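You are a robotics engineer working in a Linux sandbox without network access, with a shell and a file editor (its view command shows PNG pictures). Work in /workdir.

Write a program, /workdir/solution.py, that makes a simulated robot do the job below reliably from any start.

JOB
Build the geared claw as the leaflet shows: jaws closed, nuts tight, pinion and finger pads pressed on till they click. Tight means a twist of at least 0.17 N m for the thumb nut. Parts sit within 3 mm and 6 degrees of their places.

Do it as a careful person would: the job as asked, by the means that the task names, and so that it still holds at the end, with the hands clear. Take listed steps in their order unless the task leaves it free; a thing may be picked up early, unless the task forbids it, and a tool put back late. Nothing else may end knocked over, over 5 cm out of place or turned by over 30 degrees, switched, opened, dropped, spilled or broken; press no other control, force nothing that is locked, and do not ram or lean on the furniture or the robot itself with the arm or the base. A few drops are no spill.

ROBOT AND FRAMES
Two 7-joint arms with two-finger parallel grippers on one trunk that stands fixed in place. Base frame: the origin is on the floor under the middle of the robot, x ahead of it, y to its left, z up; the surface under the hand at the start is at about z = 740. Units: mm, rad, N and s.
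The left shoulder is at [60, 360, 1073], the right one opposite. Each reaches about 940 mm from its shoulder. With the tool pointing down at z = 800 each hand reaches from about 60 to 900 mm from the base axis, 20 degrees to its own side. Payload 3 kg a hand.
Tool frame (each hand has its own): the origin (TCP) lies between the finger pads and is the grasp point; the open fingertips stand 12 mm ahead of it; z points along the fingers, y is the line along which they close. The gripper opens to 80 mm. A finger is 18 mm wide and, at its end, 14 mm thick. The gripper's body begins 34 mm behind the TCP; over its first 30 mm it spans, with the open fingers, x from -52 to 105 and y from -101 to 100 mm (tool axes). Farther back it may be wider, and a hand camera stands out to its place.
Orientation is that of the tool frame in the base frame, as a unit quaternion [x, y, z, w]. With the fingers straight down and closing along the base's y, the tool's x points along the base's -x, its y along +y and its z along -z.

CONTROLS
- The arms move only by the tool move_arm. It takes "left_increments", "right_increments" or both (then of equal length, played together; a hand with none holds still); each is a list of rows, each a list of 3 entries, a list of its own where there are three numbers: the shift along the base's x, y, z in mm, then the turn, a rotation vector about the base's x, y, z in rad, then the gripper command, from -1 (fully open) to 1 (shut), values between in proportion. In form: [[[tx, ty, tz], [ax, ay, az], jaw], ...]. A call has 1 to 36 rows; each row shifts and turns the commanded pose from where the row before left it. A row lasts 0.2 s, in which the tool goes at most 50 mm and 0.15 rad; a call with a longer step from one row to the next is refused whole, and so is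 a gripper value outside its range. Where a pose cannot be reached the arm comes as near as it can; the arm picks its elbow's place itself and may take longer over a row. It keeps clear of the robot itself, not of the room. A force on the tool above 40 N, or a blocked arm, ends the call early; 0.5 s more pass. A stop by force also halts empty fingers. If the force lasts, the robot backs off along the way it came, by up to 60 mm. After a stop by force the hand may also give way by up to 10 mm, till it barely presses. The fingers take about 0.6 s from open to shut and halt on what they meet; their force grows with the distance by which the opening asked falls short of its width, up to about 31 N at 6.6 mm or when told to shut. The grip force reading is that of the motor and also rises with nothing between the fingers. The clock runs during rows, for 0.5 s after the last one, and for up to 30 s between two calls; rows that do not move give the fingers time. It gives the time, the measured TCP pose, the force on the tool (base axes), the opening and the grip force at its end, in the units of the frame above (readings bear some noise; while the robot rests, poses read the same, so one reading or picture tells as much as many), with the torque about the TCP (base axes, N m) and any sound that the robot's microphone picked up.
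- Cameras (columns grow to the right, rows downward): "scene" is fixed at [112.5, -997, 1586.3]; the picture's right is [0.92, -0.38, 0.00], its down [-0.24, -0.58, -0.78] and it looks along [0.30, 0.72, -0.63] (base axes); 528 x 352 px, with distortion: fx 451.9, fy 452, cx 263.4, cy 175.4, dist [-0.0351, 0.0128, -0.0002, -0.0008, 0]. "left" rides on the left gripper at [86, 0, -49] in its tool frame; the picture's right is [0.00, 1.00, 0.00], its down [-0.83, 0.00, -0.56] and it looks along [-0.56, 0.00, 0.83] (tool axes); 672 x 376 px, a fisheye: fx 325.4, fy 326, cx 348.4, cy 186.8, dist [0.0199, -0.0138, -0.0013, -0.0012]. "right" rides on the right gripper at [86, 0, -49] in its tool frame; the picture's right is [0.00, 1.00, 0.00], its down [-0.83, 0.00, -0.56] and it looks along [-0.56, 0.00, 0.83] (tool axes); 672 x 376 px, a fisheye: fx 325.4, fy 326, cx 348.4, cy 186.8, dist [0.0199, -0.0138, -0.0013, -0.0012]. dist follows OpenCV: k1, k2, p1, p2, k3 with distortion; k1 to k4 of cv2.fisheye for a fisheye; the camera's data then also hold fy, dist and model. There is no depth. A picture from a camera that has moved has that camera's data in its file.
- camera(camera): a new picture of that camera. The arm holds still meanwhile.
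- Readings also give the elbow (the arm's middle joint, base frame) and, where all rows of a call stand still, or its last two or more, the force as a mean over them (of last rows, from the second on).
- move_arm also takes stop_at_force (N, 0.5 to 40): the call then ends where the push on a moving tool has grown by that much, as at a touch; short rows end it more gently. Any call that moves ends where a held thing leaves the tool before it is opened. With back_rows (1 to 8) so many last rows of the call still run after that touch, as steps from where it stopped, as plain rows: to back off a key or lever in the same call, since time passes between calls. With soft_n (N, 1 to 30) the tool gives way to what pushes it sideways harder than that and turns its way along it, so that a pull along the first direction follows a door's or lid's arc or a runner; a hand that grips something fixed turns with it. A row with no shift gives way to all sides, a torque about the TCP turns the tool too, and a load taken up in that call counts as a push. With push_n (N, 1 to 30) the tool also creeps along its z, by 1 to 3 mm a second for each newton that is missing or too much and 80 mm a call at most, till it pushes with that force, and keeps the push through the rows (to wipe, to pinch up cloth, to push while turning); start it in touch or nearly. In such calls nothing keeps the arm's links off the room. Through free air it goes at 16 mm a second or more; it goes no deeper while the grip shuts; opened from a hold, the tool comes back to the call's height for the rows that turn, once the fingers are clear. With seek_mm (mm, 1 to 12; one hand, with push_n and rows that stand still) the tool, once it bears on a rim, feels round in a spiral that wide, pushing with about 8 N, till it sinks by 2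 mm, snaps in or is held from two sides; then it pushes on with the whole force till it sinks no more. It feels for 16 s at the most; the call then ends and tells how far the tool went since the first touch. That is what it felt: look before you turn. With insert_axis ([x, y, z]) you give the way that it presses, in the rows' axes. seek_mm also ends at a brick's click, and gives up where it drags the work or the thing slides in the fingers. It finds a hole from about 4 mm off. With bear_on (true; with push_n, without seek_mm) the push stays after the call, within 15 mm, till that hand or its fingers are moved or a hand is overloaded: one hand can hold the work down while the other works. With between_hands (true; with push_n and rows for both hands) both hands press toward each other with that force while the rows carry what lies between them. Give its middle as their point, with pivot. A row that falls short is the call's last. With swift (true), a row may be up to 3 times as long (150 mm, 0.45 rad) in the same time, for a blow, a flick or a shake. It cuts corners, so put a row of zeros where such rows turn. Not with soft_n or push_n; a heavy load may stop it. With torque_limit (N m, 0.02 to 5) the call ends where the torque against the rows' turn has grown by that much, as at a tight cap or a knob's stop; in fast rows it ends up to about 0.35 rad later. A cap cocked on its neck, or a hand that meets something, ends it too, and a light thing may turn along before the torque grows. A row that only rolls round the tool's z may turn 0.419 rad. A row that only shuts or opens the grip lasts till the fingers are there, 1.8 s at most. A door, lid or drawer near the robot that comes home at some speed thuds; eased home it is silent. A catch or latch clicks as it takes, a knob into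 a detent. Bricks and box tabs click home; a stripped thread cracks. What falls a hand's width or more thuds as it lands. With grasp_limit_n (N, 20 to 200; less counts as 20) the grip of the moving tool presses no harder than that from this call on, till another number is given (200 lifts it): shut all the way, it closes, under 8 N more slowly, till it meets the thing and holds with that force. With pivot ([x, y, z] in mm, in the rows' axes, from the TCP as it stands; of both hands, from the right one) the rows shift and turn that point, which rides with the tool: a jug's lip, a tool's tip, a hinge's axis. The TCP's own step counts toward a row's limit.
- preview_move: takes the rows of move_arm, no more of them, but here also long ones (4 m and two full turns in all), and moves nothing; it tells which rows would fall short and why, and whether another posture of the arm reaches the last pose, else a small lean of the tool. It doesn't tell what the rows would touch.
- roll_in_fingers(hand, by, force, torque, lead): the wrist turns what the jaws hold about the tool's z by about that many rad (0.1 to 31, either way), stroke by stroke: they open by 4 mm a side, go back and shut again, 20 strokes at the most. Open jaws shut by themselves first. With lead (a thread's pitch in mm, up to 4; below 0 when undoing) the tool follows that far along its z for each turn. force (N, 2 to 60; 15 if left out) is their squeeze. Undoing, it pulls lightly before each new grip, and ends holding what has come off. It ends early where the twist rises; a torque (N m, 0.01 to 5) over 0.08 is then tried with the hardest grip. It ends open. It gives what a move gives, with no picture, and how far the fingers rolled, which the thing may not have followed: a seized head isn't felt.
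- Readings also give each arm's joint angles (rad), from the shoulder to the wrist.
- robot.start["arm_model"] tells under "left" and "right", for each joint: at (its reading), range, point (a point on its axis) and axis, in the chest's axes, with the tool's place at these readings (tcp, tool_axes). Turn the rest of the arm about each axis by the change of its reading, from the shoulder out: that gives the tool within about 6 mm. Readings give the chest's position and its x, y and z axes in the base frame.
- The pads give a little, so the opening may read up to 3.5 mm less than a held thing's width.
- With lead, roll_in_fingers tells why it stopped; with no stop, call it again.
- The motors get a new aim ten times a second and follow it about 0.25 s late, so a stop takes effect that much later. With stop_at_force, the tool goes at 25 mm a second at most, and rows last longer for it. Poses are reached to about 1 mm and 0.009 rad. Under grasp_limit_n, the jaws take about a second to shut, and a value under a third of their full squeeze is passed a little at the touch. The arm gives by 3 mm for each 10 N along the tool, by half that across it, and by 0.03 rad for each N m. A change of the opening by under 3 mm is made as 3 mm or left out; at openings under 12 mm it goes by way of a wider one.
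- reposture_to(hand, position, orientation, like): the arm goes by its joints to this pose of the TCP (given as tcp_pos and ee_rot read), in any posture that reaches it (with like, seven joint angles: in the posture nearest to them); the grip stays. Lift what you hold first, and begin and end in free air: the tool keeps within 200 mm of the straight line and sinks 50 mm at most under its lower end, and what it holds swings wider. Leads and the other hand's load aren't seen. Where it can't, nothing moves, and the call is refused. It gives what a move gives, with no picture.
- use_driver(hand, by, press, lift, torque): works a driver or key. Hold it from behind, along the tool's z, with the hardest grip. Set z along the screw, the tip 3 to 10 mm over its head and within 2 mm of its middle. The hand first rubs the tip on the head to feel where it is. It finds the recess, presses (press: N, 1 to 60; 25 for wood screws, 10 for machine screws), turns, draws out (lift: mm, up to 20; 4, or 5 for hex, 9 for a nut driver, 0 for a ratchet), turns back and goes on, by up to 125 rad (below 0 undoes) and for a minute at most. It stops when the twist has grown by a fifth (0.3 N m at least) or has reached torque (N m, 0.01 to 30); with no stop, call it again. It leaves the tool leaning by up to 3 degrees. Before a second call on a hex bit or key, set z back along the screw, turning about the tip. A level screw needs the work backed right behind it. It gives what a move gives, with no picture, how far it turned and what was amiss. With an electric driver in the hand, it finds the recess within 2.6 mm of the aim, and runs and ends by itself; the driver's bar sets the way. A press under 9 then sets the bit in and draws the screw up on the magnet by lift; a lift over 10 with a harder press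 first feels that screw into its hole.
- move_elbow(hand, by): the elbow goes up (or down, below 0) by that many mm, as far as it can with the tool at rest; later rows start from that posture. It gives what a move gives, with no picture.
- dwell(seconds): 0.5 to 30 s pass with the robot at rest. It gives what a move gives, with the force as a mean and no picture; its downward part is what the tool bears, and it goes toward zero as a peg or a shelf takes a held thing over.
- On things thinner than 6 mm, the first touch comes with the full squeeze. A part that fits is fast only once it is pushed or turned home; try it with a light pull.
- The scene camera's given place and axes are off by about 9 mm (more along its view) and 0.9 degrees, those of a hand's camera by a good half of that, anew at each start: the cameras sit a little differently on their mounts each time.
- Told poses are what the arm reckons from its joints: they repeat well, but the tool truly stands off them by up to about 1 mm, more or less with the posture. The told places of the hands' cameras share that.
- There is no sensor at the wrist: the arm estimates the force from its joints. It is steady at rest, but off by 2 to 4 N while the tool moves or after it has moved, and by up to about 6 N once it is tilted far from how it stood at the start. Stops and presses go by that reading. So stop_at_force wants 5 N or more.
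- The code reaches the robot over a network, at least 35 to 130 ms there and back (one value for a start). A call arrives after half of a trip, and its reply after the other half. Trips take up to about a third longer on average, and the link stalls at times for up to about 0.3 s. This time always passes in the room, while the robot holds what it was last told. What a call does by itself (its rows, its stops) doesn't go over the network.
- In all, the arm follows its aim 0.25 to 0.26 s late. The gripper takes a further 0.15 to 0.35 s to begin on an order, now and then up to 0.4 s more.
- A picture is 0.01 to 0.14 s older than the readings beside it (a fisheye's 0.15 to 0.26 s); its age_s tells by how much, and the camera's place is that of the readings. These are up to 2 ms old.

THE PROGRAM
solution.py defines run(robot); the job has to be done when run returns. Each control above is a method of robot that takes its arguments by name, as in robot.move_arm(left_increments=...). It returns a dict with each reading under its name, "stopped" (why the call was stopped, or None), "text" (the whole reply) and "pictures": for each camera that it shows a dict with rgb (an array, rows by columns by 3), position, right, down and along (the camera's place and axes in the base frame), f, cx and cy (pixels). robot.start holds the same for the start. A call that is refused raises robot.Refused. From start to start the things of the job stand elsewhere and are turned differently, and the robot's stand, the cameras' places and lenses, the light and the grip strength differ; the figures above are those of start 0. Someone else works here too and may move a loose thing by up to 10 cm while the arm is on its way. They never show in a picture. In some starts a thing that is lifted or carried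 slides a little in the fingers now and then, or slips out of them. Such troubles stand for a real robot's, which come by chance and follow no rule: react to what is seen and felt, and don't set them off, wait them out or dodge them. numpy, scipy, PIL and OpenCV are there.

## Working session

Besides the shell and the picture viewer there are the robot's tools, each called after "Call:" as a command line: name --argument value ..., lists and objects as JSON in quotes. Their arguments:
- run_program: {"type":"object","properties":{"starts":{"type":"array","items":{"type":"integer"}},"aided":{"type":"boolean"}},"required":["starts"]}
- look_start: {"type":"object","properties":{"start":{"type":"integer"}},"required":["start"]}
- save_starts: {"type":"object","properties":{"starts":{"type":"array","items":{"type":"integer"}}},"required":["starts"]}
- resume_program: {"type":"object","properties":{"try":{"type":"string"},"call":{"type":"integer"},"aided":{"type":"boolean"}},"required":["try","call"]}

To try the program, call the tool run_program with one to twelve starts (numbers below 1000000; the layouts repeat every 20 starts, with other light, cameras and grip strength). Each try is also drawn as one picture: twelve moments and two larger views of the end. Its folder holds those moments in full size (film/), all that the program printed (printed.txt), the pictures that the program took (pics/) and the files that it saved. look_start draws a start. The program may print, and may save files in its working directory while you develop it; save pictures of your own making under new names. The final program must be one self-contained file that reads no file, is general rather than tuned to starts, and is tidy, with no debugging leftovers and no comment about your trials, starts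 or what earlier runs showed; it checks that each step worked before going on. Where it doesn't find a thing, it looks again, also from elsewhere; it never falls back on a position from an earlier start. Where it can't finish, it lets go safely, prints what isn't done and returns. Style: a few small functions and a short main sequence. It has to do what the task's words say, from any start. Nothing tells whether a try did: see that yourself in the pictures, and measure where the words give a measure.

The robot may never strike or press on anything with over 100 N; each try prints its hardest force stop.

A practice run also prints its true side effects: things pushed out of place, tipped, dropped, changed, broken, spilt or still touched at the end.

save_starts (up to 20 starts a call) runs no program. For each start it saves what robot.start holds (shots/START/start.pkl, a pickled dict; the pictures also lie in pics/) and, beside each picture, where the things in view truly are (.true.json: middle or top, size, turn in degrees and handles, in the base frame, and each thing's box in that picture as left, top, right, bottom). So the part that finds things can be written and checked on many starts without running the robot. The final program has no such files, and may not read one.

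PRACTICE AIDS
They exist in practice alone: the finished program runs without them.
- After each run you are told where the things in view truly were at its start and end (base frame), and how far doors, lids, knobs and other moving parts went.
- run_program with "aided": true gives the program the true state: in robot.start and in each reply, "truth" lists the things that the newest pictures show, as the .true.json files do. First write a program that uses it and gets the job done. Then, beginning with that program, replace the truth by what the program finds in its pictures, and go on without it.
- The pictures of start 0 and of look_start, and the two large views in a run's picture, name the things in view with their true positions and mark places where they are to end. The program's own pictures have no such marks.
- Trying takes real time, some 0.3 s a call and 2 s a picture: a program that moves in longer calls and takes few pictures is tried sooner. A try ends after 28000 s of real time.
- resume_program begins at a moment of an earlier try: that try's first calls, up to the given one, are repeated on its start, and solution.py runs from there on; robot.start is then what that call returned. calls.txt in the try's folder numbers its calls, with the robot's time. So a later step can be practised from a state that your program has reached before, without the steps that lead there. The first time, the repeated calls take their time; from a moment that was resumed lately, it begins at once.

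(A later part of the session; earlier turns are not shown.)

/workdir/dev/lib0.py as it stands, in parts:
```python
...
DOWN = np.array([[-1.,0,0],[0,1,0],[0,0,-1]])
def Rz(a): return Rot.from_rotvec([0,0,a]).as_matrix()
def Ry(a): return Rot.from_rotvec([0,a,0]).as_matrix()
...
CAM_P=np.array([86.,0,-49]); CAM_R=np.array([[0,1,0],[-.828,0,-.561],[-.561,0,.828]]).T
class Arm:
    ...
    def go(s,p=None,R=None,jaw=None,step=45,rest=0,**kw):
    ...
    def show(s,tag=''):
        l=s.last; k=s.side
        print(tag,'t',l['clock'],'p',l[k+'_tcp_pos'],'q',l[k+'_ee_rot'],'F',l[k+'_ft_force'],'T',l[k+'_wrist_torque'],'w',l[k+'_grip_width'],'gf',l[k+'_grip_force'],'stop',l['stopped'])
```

Call:
run_program --starts '[9]' --aided true

```text
start 9: the program ran to its end; ended at 26 s after 27 calls; force stops 0; side effects: none; picture: runs/003_start9/film.png
truly, at the start (base frame, mm): micro servo middle [551.0, 128.0, 770.0], turned 159.0 degrees; bridge plate middle [355.0, -190.0, 765.0], turned -90.0 degrees; red jaw middle [496.0, 220.0, 771.0], turned -90.0 degrees; green jaw middle [496.0, -160.0, 771.0], turned -90.0 degrees; nylon spacer middle [305.0, 105.0, 759.0], turned -86.0 degrees; white pinion middle [325.0, -6.0, 764.0], turned 158.0 degrees; thumb nut middle [345.0, -94.0, 760.0], turned 49.0 degrees; finger pad middle [408.0, 174.0, 761.0], turned -129.0 degrees; thumb nut middle [614.0, 132.0, 752.0], turned 86.0 degrees; finger pad middle [492.0, 129.0, 761.0], turned 59.0 degrees; purple t-shirt middle [918.0, -300.0, 1085.0], its own corners (two of the hem, then the upper outer ends) [[969.0, -311.0, 1052.0], [963.0, -274.0, 1051.0], [891.0, -241.0, 1051.0], [924.0, -412.0, 1057.0]], the middle of its top edge [869.0, -313.0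, 1051.0], 17% lying open; geared claw leaflet middle [739.0, 30.0, 873.0], turned -90.0 degrees; orange t-shirt middle [912.0, 451.0, 1085.0], its own corners (two of the hem, then the upper outer ends) [[885.0, 493.0, 1051.0], [922.0, 454.0, 1051.0], [888.0, 342.0, 1051.0], [878.0, 420.0, 1051.0]], the middle of its top edge [897.0, 429.0, 1120.0], 16% lying open; claw base middle [470.0, 30.0, 786.0], turned -90.0 degrees; claw project board middle [440.0, 30.0, 751.0], turned -90.0 degrees
truly, at the end (base frame, mm): micro servo middle [551.0, 128.0, 770.0], turned 159.0 degrees; bridge plate middle [355.0, -190.0, 765.0], turned -90.0 degrees; red jaw middle [496.0, 220.0, 771.0], turned -90.0 degrees; nylon spacer middle [261.0, 138.0, 745.0], turned -46.0 degrees; green jaw middle [496.0, -160.0, 771.0], turned -90.0 degrees; nylon spacer middle [305.0, 105.0, 759.0], turned -86.0 degrees; white pinion middle [325.0, -6.0, 764.0], turned 158.0 degrees; thumb nut middle [345.0, -94.0, 760.0], turned 49.0 degrees; finger pad middle [408.0, 174.0, 761.0], turned -129.0 degrees; thumb nut middle [614.0, 132.0, 752.0], turned 86.0 degrees; finger pad middle [492.0, 129.0, 761.0], turned 59.0 degrees; geared claw leaflet middle [739.0, 30.0, 873.0], turned -90.0 degrees; claw base middle [470.0, 30.0, 786.0], turned -90.0 degrees; claw project board middle [440.0, 30.0, 751.0], turned -90.0 degrees; purple t-shirt middle [918.0, -300.0, 1085.0], its own corners (two of the hem, then the upper outer ends) [[969.0, -311.0, 1052.0], [963.0, -274.0, 1051.0], [891.0, -241.0, 1051.0], [924.0, -412.0, 1057.0]], the middle of its top edge [869.0, -313.0, 1051.0], 17% lying open
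op_z': [754.0, 817.0]}, {'name': 'claw project board', 'centre': [440.0, 30.0, 751.0], 'size': [620.0, 320.0, 22.0], 'yaw': -90.0, 'tilt': 0, 'foot_top_z': [740.0, 762.0]}]
clock: 5.3
left_tcp_pos: [541.4, 29.8, 1005.9]
left_ee_rot: [0.0, 0.968, 0.002, 0.25]
left_ft_force: [-0.3, -1.0, 0.7]
left_wrist_torque: [-0.12, 0.09, -0.13]
left_grip_width: 80.0
left_grip_force: 0.1
left_joint angles: [0.298, 0.063, 0.318, 2.292, -0.721, 0.473, 1.211]
left_elbow: [145.8, 305.9, 1383.0]
right_tcp_pos: [450.7, -399.2, 1100.2]
right_ee_rot: [0.0, 1.0, 0.0, 0.0]
right_ft_force: [-1.5, -1.2, -1.4]
right_wrist_torque: [0.02, -0.19, -0.09]
right_grip_width: 80.0
right_grip_force: 0.0
right_joint angles: [0.042, -0.504, -0.129, 2.494, -0.068, 1.148, -0.042]
right_elbow: [-21.0, -373.9, 1388.9]
left joints allow a turn about the tool's z of: [4.887, -0.873]
chest position: [-0.1, 0.1, 1072.9]
chest axes: [[1.0, -0.0001, 0.0], [0.0001, 1.0, 0.0], [0.0, 0.0, 1.0]]
dict_keys([])
 t 7.5 p [726.8, 179.5, 996.5] q [-0.001, 0.968, -0.001, 0.251] F [0.1, -1.2, 0.6] T [-0.13, 0.11, -0.1] w 80.0 gf 0.0 stop None
 t 8.9 p [726.9, 80.2, 996.1] q [0.002, 0.968, 0.0, 0.25] F [0.1, 0.4, -0.1] T [-0.29, 0.23, -0.12] w 80.0 gf 0.0 stop None
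 t 10.5 p [726.4, -20.1, 996.5] q [0.002, 0.968, -0.001, 0.25] F [0.3, 0.5, -0.3] T [-0.21, 0.2, -0.14] w 80.0 gf 0.0 stop None
 t 12.1 p [727.0, -119.9, 997.1] q [-0.002, 0.968, 0.0, 0.25] F [0.8, -0.1, -0.7] T [-0.25, 0.24, -0.19] w 80.0 gf 0.1 stop None
 t 14.4 p [686.3, 180.0, 915.9] q [-0.002, 0.968, 0.0, 0.251] F [-0.2, -1.1, 0.2] T [-0.12, 0.1, -0.09] w 80.0 gf 0.0 stop None
 t 15.8 p [686.1, 79.7, 915.7] q [0.002, 0.968, 0.0, 0.25] F [0.3, 0.2, -0.8] T [-0.23, 0.13, -0.21] w 80.0 gf 0.0 stop None
 t 17.4 p [686.3, -19.8, 916.7] q [0.0, 0.968, -0.001, 0.251] F [0.1, 0.7, 0.5] T [-0.18, 0.24, -0.13] w 80.0 gf 0.2 stop None
 t 18.8 p [686.4, -119.7, 916.2] q [0.0, 0.968, 0.001, 0.25] F [0.1, 0.7, -0.2] T [-0.3, 0.2, -0.23] w 80.0 gf 0.0 stop None
 t 21.2 p [649.1, 179.7, 860.0] q [-0.003, 0.991, 0.0, 0.131] F [0.5, -1.0, 0.1] T [0.03, 0.17, -0.17] w 80.0 gf 0.1 stop None
 t 22.8 p [649.7, 79.7, 860.1] q [0.002, 0.991, -0.001, 0.131] F [0.2, 1.2, 0.1] T [-0.31, 0.04, -0.15] w 80.0 gf 0.1 stop None
 t 24.2 p [648.8, -19.4, 860.7] q [0.001, 0.991, 0.002, 0.131] F [0.6, -0.8, 0.4] T [-0.04, 0.2, -0.09] w 80.0 gf 0.2 stop None
 t 25.6 p [649.5, -120.6, 859.7] q [-0.001, 0.992, -0.002, 0.129] F [-0.3, 2.3, 0.7] T [-0.38, 0.2, -0.19] w 80.0 gf 0.0 stop None
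```

```bash
cd /workdir; ls runs/003_start9 runs/003_start9/pics; cat runs/003_start9/calls.txt | head -5; python3 -c "
import glob, numpy as np
from PIL import Image
fs=sorted(glob.glob('runs/003_start9/pics/*left.png'))
print(fs)
"
```

```text
runs/003_start9:
calls.txt
film
film.png
pics
printed.txt
solution.py

runs/003_start9/pics:
000_left.json
000_left.png
000_right.json
000_right.png
000_scene.json
000_scene.png
004_left.json
004_left.png
006_left.json
006_left.png
008_left.json
008_left.png
011_left.json
011_left.png
013_left.json
013_left.png
015_left.json
015_left.png
018_left.json
018_left.png
020_left.json
020_left.png
022_left.json
022_left.png
025_left.json
025_left.png
027_left.json
027_left.png
029_left.json
029_left.png
031_left.json
031_left.png
1 2.8 s move_arm
2 5.3 s move_arm
3 5.4 s camera
4 7.5 s move_arm
5 7.6 s camera
['runs/003_start9/pics/000_left.png', 'runs/003_start9/pics/004_left.png', 'runs/003_start9/pics/006_left.png', 'runs/003_start9/pics/008_left.png', 'runs/003_start9/pics/011_left.png', 'runs/003_start9/pics/013_left.png', 'runs/003_start9/pics/015_left.png', 'runs/003_start9/pics/018_left.png', 'runs/003_start9/pics/020_left.png', 'runs/003_start9/pics/022_left.png', 'runs/003_start9/pics/025_left.png', 'runs/003_start9/pics/027_left.png', 'runs/003_start9/pics/029_left.png', 'runs/003_start9/pics/031_left.png']
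```

```bash
cd /workdir; python3 -c "
import glob, numpy as np
from PIL import Image
fs=sorted(glob.glob('runs/003_start9/pics/*left.png'))[1:]
Image.open(fs[0]).rotate(180).resize((1344,752),Image.LANCZOS).save('v/leaf.png')
for r in range(3):
    ims=[np.array(Image.open(f).rotate(180).crop((160,60,490,376)).resize((825,790),Image.LANCZOS)) for f in fs[1+4*r:5+4*r]]
    Image.fromarray(np.vstack([np.hstack(ims[:2]),np.hstack(ims[2:])])).save(f'v/leaf{r}.png')
"
```

```text
(no output)
```

View /workdir/v/leaf.png

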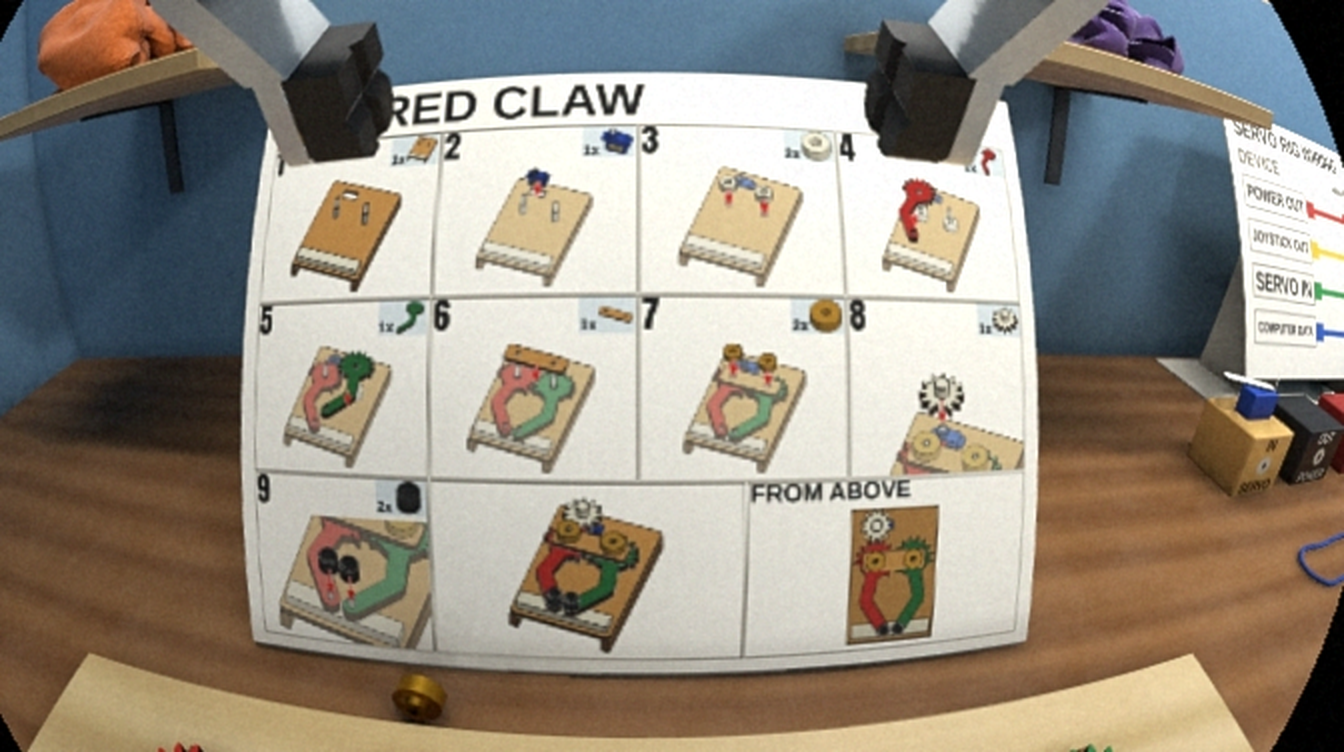

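View /workdir/v/leaf0.png

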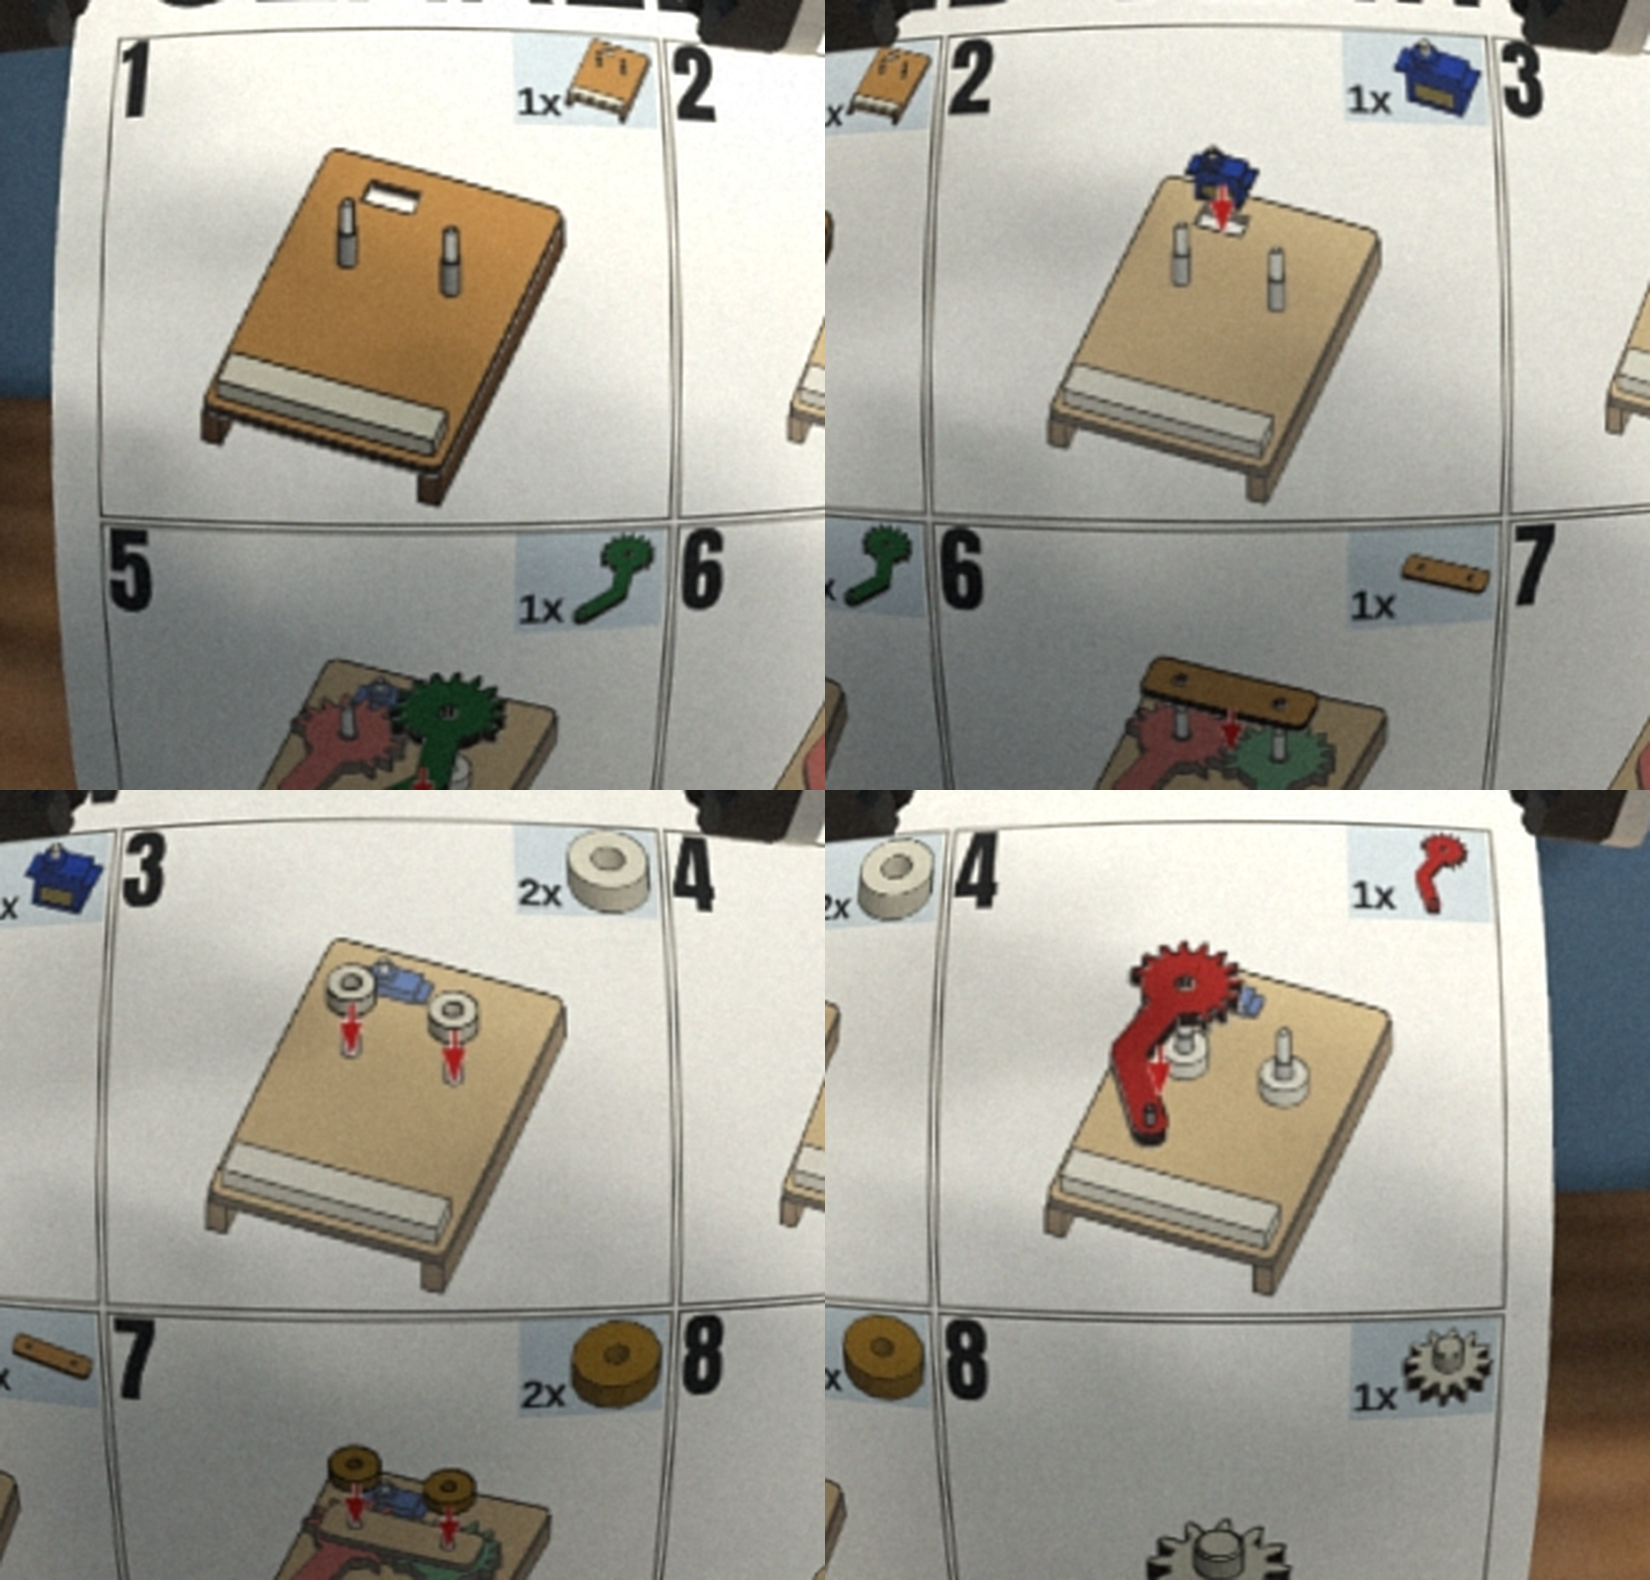

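View /workdir/v/leaf1.png

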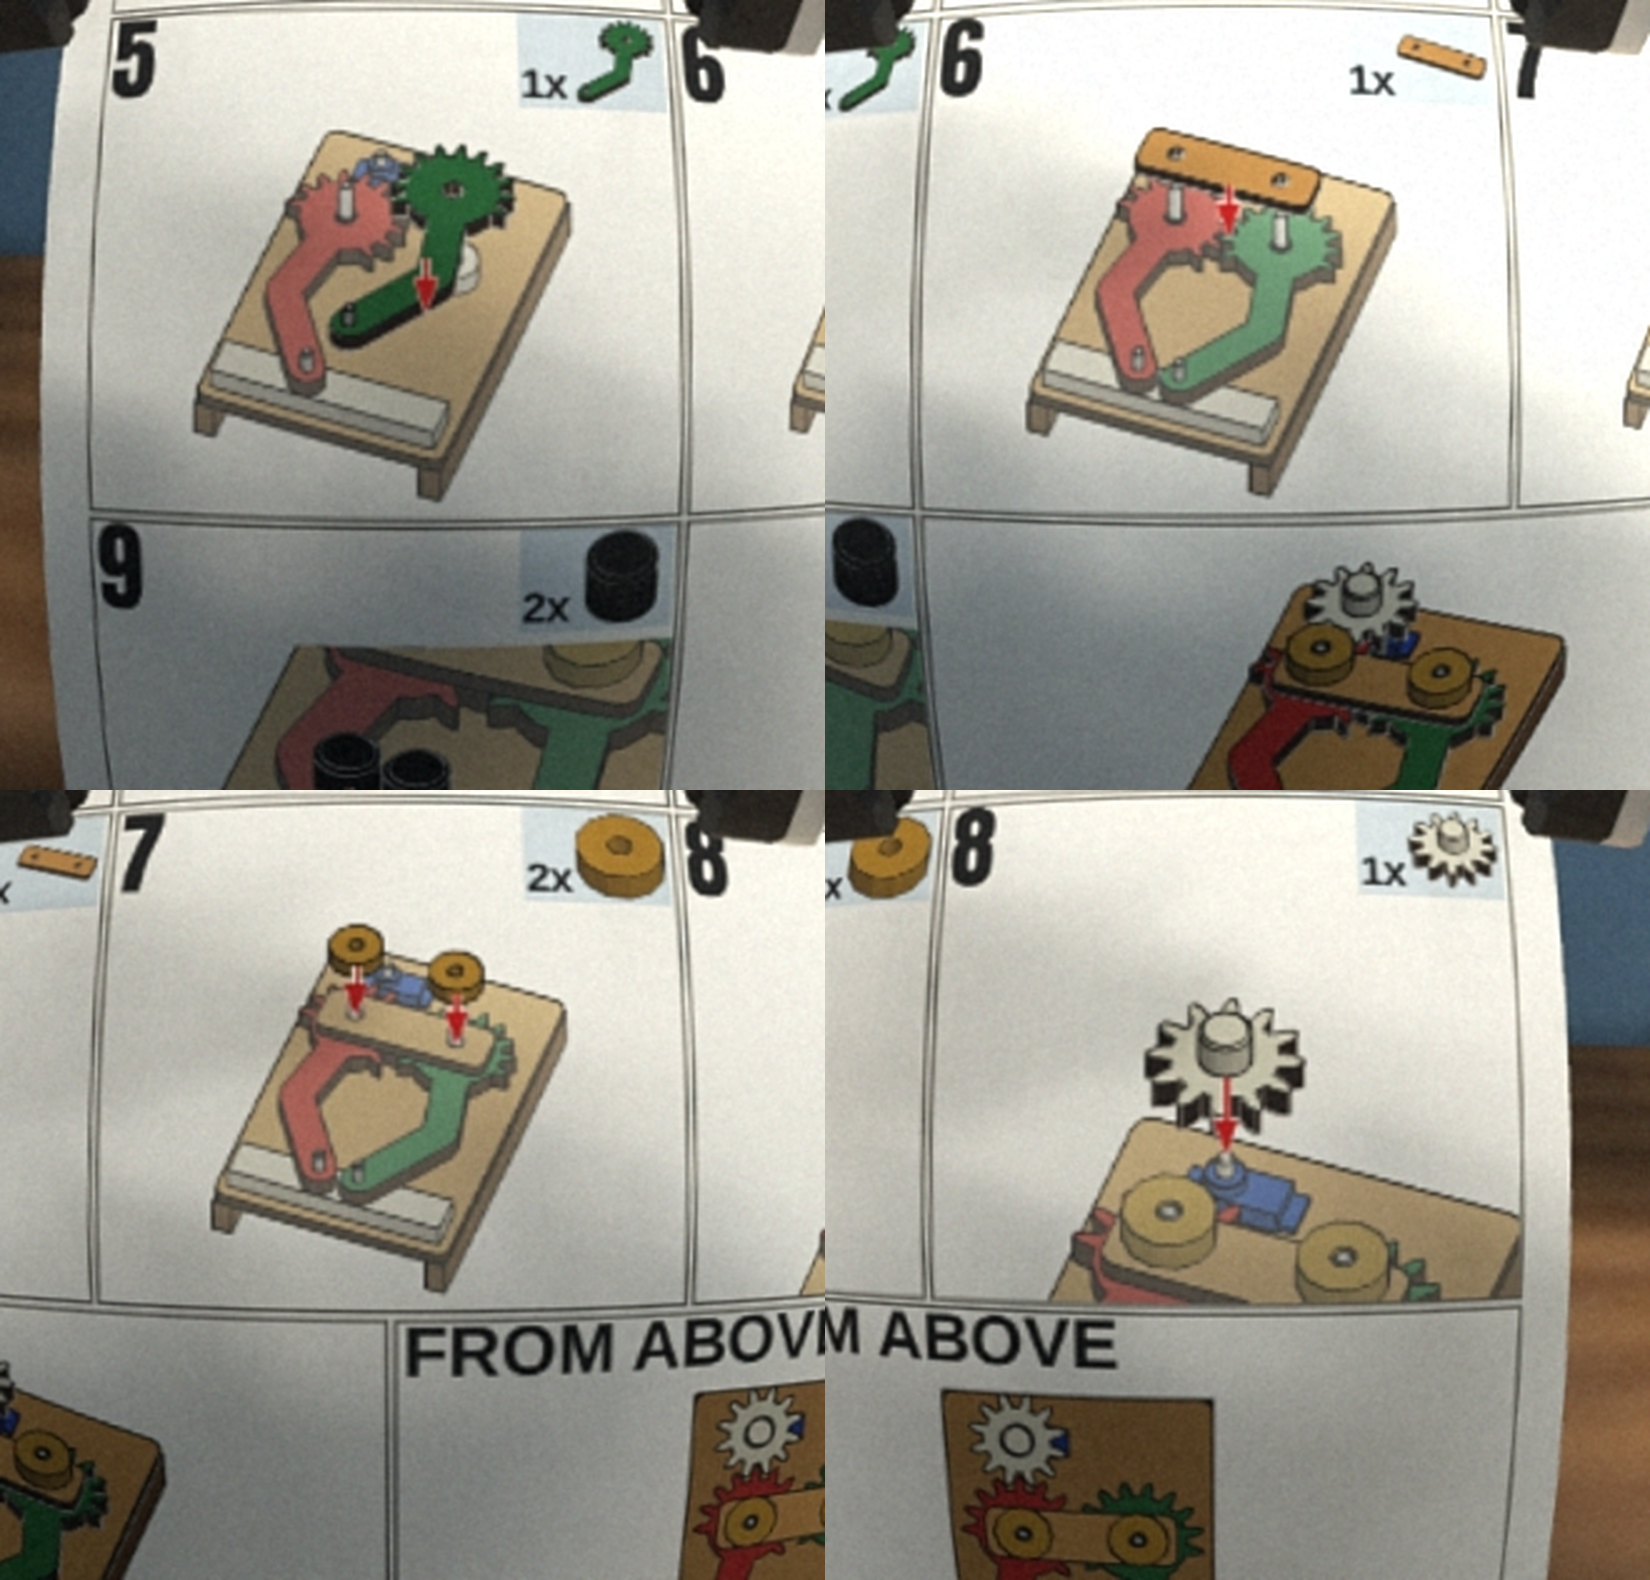

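View /workdir/v/leaf2.png

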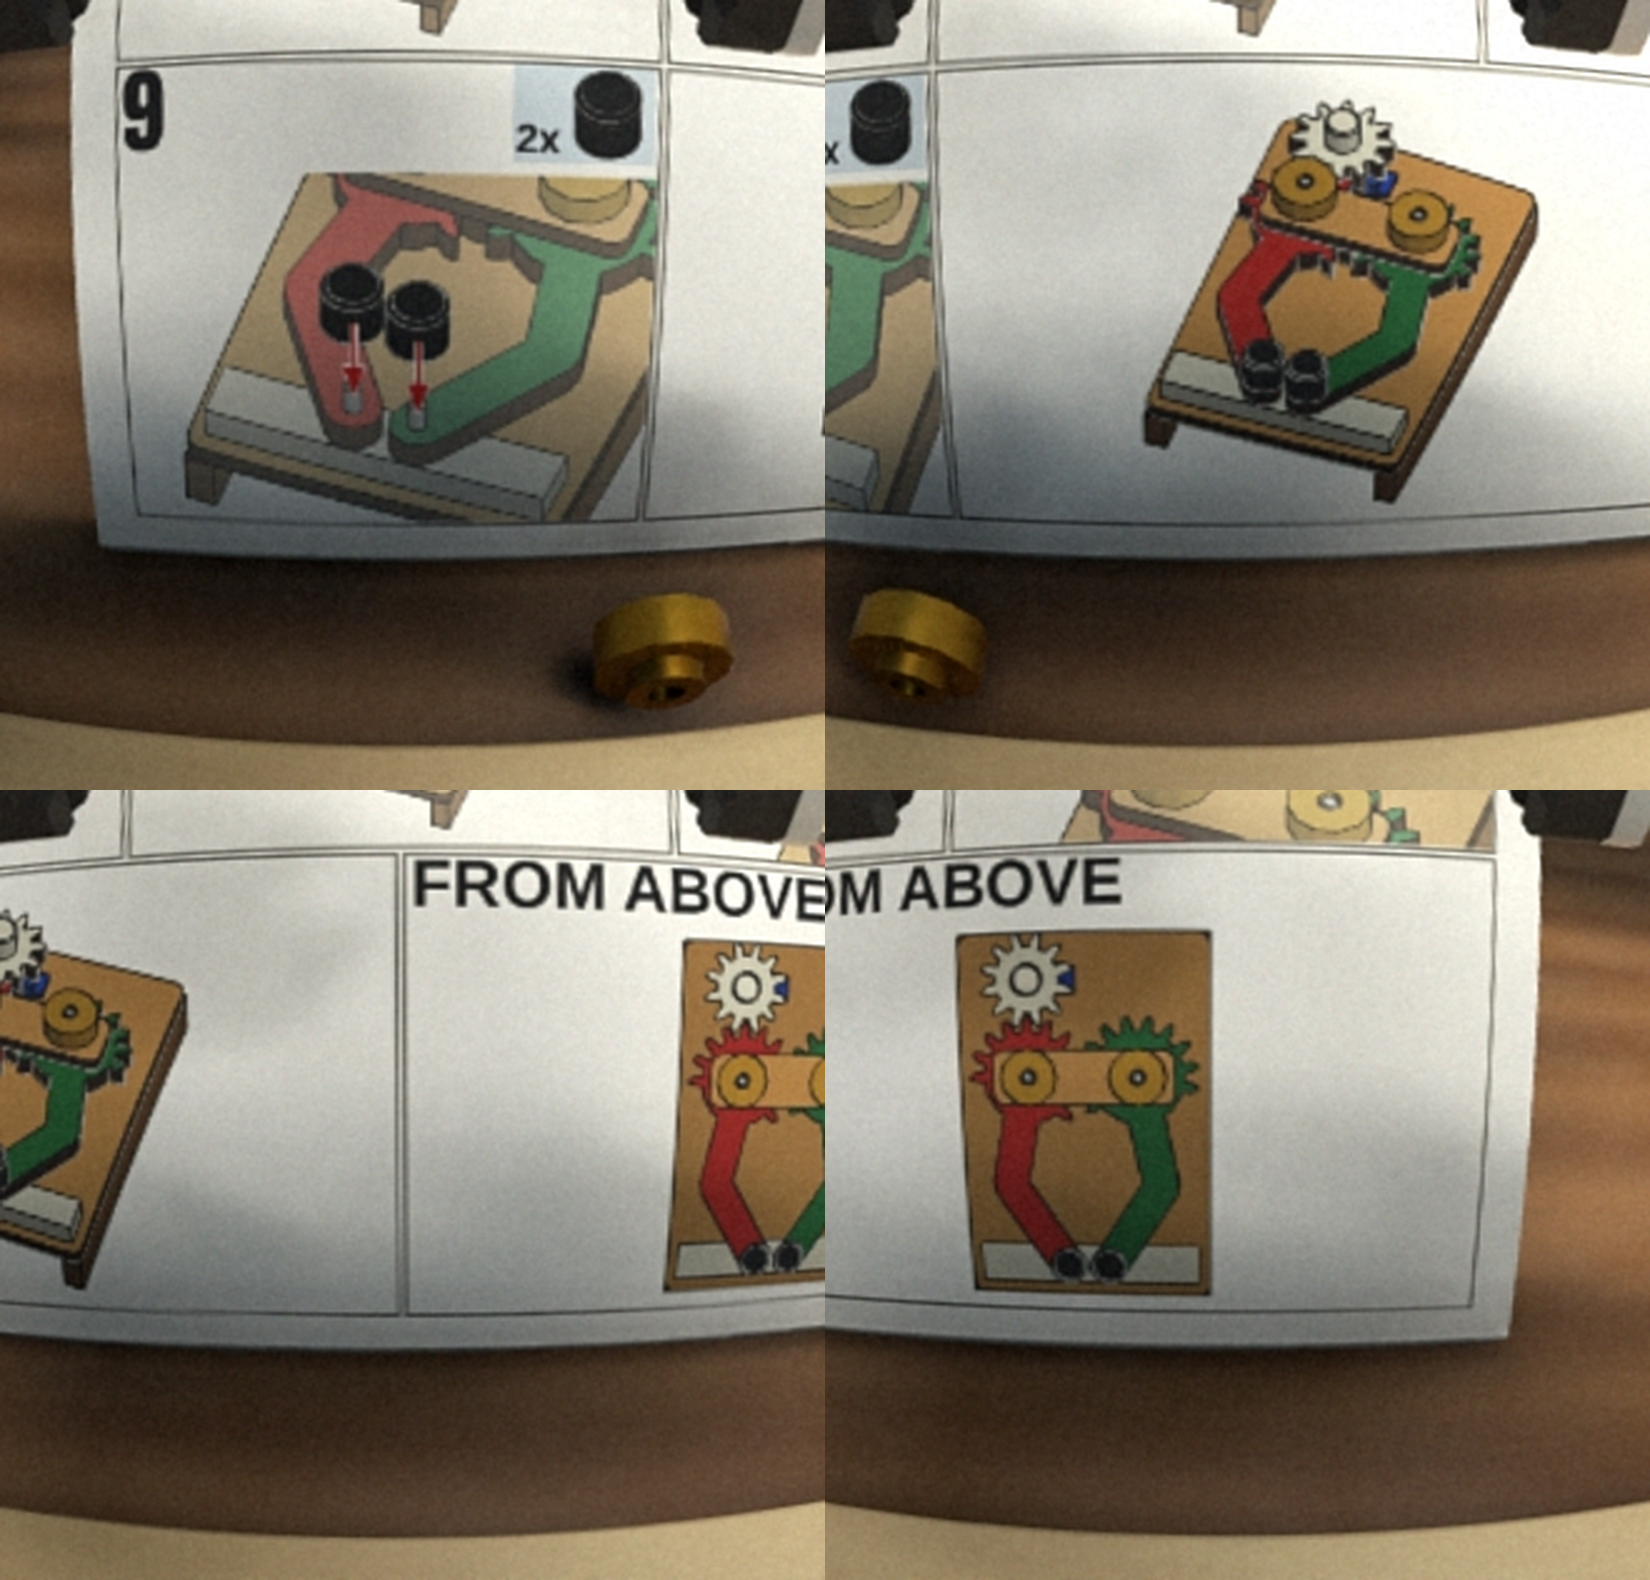

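```bash
cd /workdir && cat >> dev/lib0.py <<'EOF'
SHOTS=[]
def shot(arm,tag):
    r=arm.r.camera(camera=arm.side); pc=r['pictures'][arm.side]
    pc=dict(pc); pc['tag']=tag; pc['tcp']=arm.p; pc['R']=arm.R; pc['w']=arm.last[arm.side+'_grip_width']; pc['side']=arm.side; pc['truth']=r.get('truth'); pc['q']=arm.last[arm.side+'_joint angles']
    SHOTS.append(pc); return pc
def dump(): pickle.dump(SHOTS,open('shots.pkl','wb'))
def view(arm,t,dist,tilt=0,yaw=0,tag='',off=0.):
    R=Rz(np.radians(yaw))@Ry(np.radians(tilt))@DOWN
    C=R@CAM_R
    d=C[:,2]*np.cos(off)+C[:,1]*np.sin(off)
    c=np.array(t,float)-d*dist
    arm.go(c-R@CAM_P,R,rest=2); arm.show(tag)
    return shot(arm,tag)
EOF
cat > dev/e2.py <<'EOF'
def run(robot):
    L=Arm(robot,'left'); A=Arm(robot,'right')
    L.go([450,450,1100])
    for yaw,tilt in ((0,0),(0,30),(-45,15),(-90,0),(45,15),(90,0),(90,30)):
        view(A,(470,-120,780),210,tilt,yaw,f'base{yaw}_{tilt}')
    for yaw,tilt in ((0,30),(0,0),(-60,0),(60,0)):
        view(A,(505,-115,785),150,tilt,yaw,f'basen{yaw}_{tilt}')
    view(A,(505,-120,795),150,-30,0,'baselow')
    for name,t,d in (('green',(496,-310,770),150),('bridge',(355,-340,768),135),('pinion',(540,-230,764),135)):
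        for yaw,tilt in ((0,30),(0,0),(-70,-10)):
            view(A,t,d,tilt,yaw,f'{name}{yaw}_{tilt}')
        A.go(A.p+[0,0,80])
    A.go([450,-450,1100],DOWN)
    L.go([450,100,1000])
    for name,t,d in (('red',(496,70,770),150),('servo',(508,9,770),135),('pad',(410,5,764),135)):
        for yaw,tilt in ((0,30),(0,0),(-70,-10)):
            view(L,t,d,tilt,yaw,f'{name}{yaw}_{tilt}')
        L.go(L.p+[0,0,80])
    L.go([450,300,1000],DOWN)
    for j in (-1,0,0.5,0.75,1):
        L.go(jaw=j,rest=4); L.show(); shot(L,f'jaw{j}')
    print(L.last['text'])
    dump()
EOF
cat dev/lib0.py dev/e2.py > solution.py
```

```text
(no output)
```

Call:
run_program --starts '[0]' --aided true

```text
start 0: the program ran to its end; ended at 103 s after 80 calls; force stops 0; side effects: none; picture: runs/004_start0/film.png
truly, at the start (base frame, mm): micro servo middle [508.0, 9.0, 770.0], turned 103.0 degrees; bridge plate middle [355.0, -340.0, 765.0], turned -90.0 degrees; red jaw middle [496.0, 70.0, 771.0], turned -90.0 degrees; nylon spacer middle [305.0, 36.0, 759.0], turned -141.0 degrees; green jaw middle [496.0, -310.0, 771.0], turned -90.0 degrees; nylon spacer middle [354.0, 170.0, 759.0], turned -56.0 degrees; white pinion middle [540.0, -230.0, 764.0], turned -90.0 degrees; thumb nut middle [264.0, -208.0, 746.0], turned 109.0 degrees; finger pad middle [429.0, 17.0, 761.0], turned -142.0 degrees; thumb nut middle [311.0, -100.0, 760.0], turned 11.0 degrees; finger pad middle [390.0, -5.0, 761.0], turned 90.0 degrees; orange t-shirt middle [912.0, 301.0, 1085.0], its own corners (two of the hem, then the upper outer ends) [[885.0, 343.0, 1051.0], [922.0, 304.0, 1051.0], [888.0, 192.0, 1051.0], [878.0, 270.0, 1051.0]], the middle of its top edge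 [897.0, 279.0, 1120.0], 16% lying open; claw base middle [470.0, -120.0, 786.0], turned -90.0 degrees; claw project board middle [440.0, -120.0, 751.0], turned -90.0 degrees; geared claw leaflet middle [775.0, -108.0, 873.0], turned -73.0 degrees
truly, at the end (base frame, mm): micro servo middle [508.0, 9.0, 770.0], turned 103.0 degrees; bridge plate middle [355.0, -340.0, 765.0], turned -90.0 degrees; red jaw middle [496.0, 70.0, 771.0], turned -90.0 degrees; nylon spacer middle [305.0, 36.0, 759.0], turned -141.0 degrees; green jaw middle [496.0, -310.0, 771.0], turned -90.0 degrees; nylon spacer middle [354.0, 170.0, 759.0], turned -56.0 degrees; white pinion middle [540.0, -230.0, 764.0], turned -90.0 degrees; thumb nut middle [264.0, -208.0, 746.0], turned 109.0 degrees; finger pad middle [429.0, 17.0, 761.0], turned -142.0 degrees; thumb nut middle [311.0, -100.0, 760.0], turned 11.0 degrees; finger pad middle [390.0, -5.0, 761.0], turned 90.0 degrees
.21] w 79.9 gf 0.1 stop None
red-70_-10 t 73.1 p [491.4, 80.8, 844.5] q [0.569, 0.818, -0.052, 0.072] F [0.0, -2.2, -0.8] T [0.28, -0.1, -0.28] w 79.9 gf 0.0 stop None
servo0_30 t 77.1 p [548.5, 8.9, 820.4] q [0.001, 0.966, -0.001, -0.258] F [-1.0, -0.4, -1.0] T [-0.22, 0.12, -0.3] w 79.9 gf 0.0 stop None
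servo0_0 t 78.9 p [518.8, 8.9, 833.1] q [-0.001, 1.0, -0.001, -0.001] F [-0.3, -1.4, 1.0] T [0.06, 0.0, -0.22] w 79.9 gf 0.1 stop None
servo-70_-10 t 81.7 p [508.0, 9.6, 833.8] q [0.573, 0.815, -0.049, 0.073] F [-0.8, -1.9, 0.4] T [0.33, -0.16, -0.24] w 79.9 gf 0.1 stop None
pad0_30 t 85.7 p [450.5, 4.5, 812.9] q [0.0, 0.965, 0.0, -0.261] F [-0.4, -1.3, -0.9] T [-0.15, 0.11, -0.33] w 79.9 gf 0.1 stop None
pad0_0 t 87.5 p [420.0, 5.1, 826.7] q [0.0, 1.0, 0.0, 0.0] F [-1.1, -1.3, -0.2] T [-0.01, -0.05, -0.19] w 79.9 gf 0.0 stop None
pad-70_-10 t 90.3 p [409.9, 6.6, 827.6] q [0.572, 0.816, -0.05, 0.071] F [-0.6, -1.5, 0.0] T [0.15, -0.14, -0.17] w 79.9 gf 0.2 stop None
 t 95.4 p [449.6, 299.7, 1000.6] q [-0.001, 1.0, 0.001, -0.002] F [-2.0, -1.7, -0.1] T [0.08, -0.33, -0.22] w 79.9 gf 0.0 stop None
 t 97.4 p [449.6, 299.7, 1000.6] q [-0.001, 1.0, 0.001, -0.002] F [-1.9, -1.6, -0.1] T [0.08, -0.32, -0.23] w 40.0 gf 0.1 stop None
 t 99.2 p [449.6, 299.7, 1000.6] q [-0.001, 1.0, 0.001, -0.002] F [-1.8, -1.7, 0.0] T [0.08, -0.31, -0.22] w 20.0 gf 0.1 stop None
 t 101.2 p [449.6, 299.7, 1000.6] q [-0.001, 1.0, 0.001, -0.002] F [-1.8, -1.6, 0.0] T [0.07, -0.31, -0.23] w 9.9 gf 0.1 stop None
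 t 103.0 p [449.6, 299.7, 1000.6] q [-0.001, 1.0, 0.001, -0.002] F [-2.1, -1.5, 0.1] T [0.07, -0.34, -0.23] w 0.0 gf 24.6 stop None
clock: 103.0
left_tcp_pos: [449.6, 299.7, 1000.6]
left_ee_rot: [-0.001, 1.0, 0.001, -0.002]
left_ft_force: [-2.1, -1.5, 0.1]
left_mean force: [-1.91, -1.64, -0.07]
left_wrist_torque: [0.07, -0.34, -0.23]
left_grip_width: 0.0
left_grip_force: 24.6
left_joint angles: [-0.646, -0.518, 0.803, 2.635, 0.456, 0.939, -0.195]
left_elbow: [11.0, 248.1, 1376.0]
right_tcp_pos: [450.1, -450.3, 1099.3]
right_ee_rot: [0.002, 1.0, -0.003, 0.002]
right_ft_force: [0.3, 0.8, 0.0]
right_mean force: [0.22, 0.7, -0.02]
right_wrist_torque: [-0.03, 0.09, -0.02]
right_grip_width: 79.9
right_grip_force: 0.0
right_joint angles: [2.187, 0.604, -2.503, 2.464, 0.367, 1.201, -0.538]
right_elbow: [28.0, -230.0, 1371.0]
left joints allow a turn about the tool's z of: [3.84, -2.618]
chest position: [-0.1, 0.1, 1073.1]
chest axes: [[1.0, 0.0, 0.0], [0.0, 1.0, 0.0], [0.0, 0.0, 1.0]]
```

```bash
cd /workdir; cat > dev/util.py <<'EOF'
import numpy as np, cv2, pickle
from scipy.spatial.transform import Rotation as Rot
def load(run): return pickle.load(open(f'/workdir/runs/{run}/shots.pkl','rb'))
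def grid(ims,n,path,labels=None):
    ims=[np.ascontiguousarray(i) for i in ims]
    if labels:
        for i,l in zip(ims,labels): cv2.putText(i,str(l),(4,14),0,0.5,(255,0,255),1)
    while len(ims)%n: ims.append(ims[0]*0)
    cv2.imwrite(path,np.vstack([np.hstack(ims[i:i+n]) for i in range(0,len(ims),n)])[...,::-1])
EOF
cd dev; python3 -c "
from util import *
S=load('004_start0')
print([(i,s['tag']) for i,s in enumerate(S)])
for s in S[:3]+S[-1:]:
    C=np.array([s['right'],s['down'],s['along']]).T
    print(s['R'].T@(s['position']-s['tcp']), np.round(s['R'].T@C,4).tolist(), s['age_s'])
grid([S[i]['rgb'] for i in (1,3,7,8,11,12)],2,'../v/a.png',[S[i]['tag'] for i in (1,3,7,8,11,12)])
I=(15,18,19,21,24,25,26,27)
grid([cv2.resize(S[i]['rgb'][90:290,240:460],None,fx=1.8,fy=1.8,interpolation=cv2.INTER_CUBIC) for i in I],4,'../v/b.png',[S[i]['tag'] for i in I])
"; grep -c stop ../runs/004_start0/printed.txt; grep -v 'stop None' ../runs/004_start0/printed.txt | head -3
```

```text
[(0, 'base0_0'), (1, 'base0_30'), (2, 'base-45_15'), (3, 'base-90_0'), (4, 'base45_15'), (5, 'base90_0'), (6, 'base90_30'), (7, 'basen0_30'), (8, 'basen0_0'), (9, 'basen-60_0'), (10, 'basen60_0'), (11, 'baselow'), (12, 'green0_30'), (13, 'green0_0'), (14, 'green-70_-10'), (15, 'bridge0_30'), (16, 'bridge0_0'), (17, 'bridge-70_-10'), (18, 'pinion0_30'), (19, 'pinion0_0'), (20, 'pinion-70_-10'), (21, 'red0_30'), (22, 'red0_0'), (23, 'red-70_-10'), (24, 'servo0_30'), (25, 'servo0_0'), (26, 'servo-70_-10'), (27, 'pad0_30'), (28, 'pad0_0'), (29, 'pad-70_-10'), (30, 'jaw-1'), (31, 'jaw0'), (32, 'jaw0.5'), (33, 'jaw0.75'), (34, 'jaw1')]
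[ 85.499628    -0.599628   -49.72800074] [[0.0002, -0.8269, -0.5624], [1.0, -0.0006, 0.0012], [-0.0014, -0.5624, 0.8269]] 0.205
[ 86.09373913  -0.50166781 -49.48097021] [[0.0001, -0.8284, -0.5601], [1.0, -0.0004, 0.0007], [-0.0009, -0.5601, 0.8284]] 0.188
[ 8.56212197e+01 -6.25502873e-02 -4.99465997e+01] [[0.0004, -0.8277, -0.5612], [1.0, 0.0011, -0.0008], [0.0013, -0.5613, 0.8276]] 0.193
[ 8.60972422e+01 -2.95464227e-02 -4.90563351e+01] [[-0.0006, -0.8271, -0.5621], [1.0, -0.0004, -0.0006], [0.0002, -0.5621, 0.8271]] 0.181
35
clock: 103.0
left_tcp_pos: [449.6, 299.7, 1000.6]
left_ee_rot: [-0.001, 1.0, 0.001, -0.002]
```

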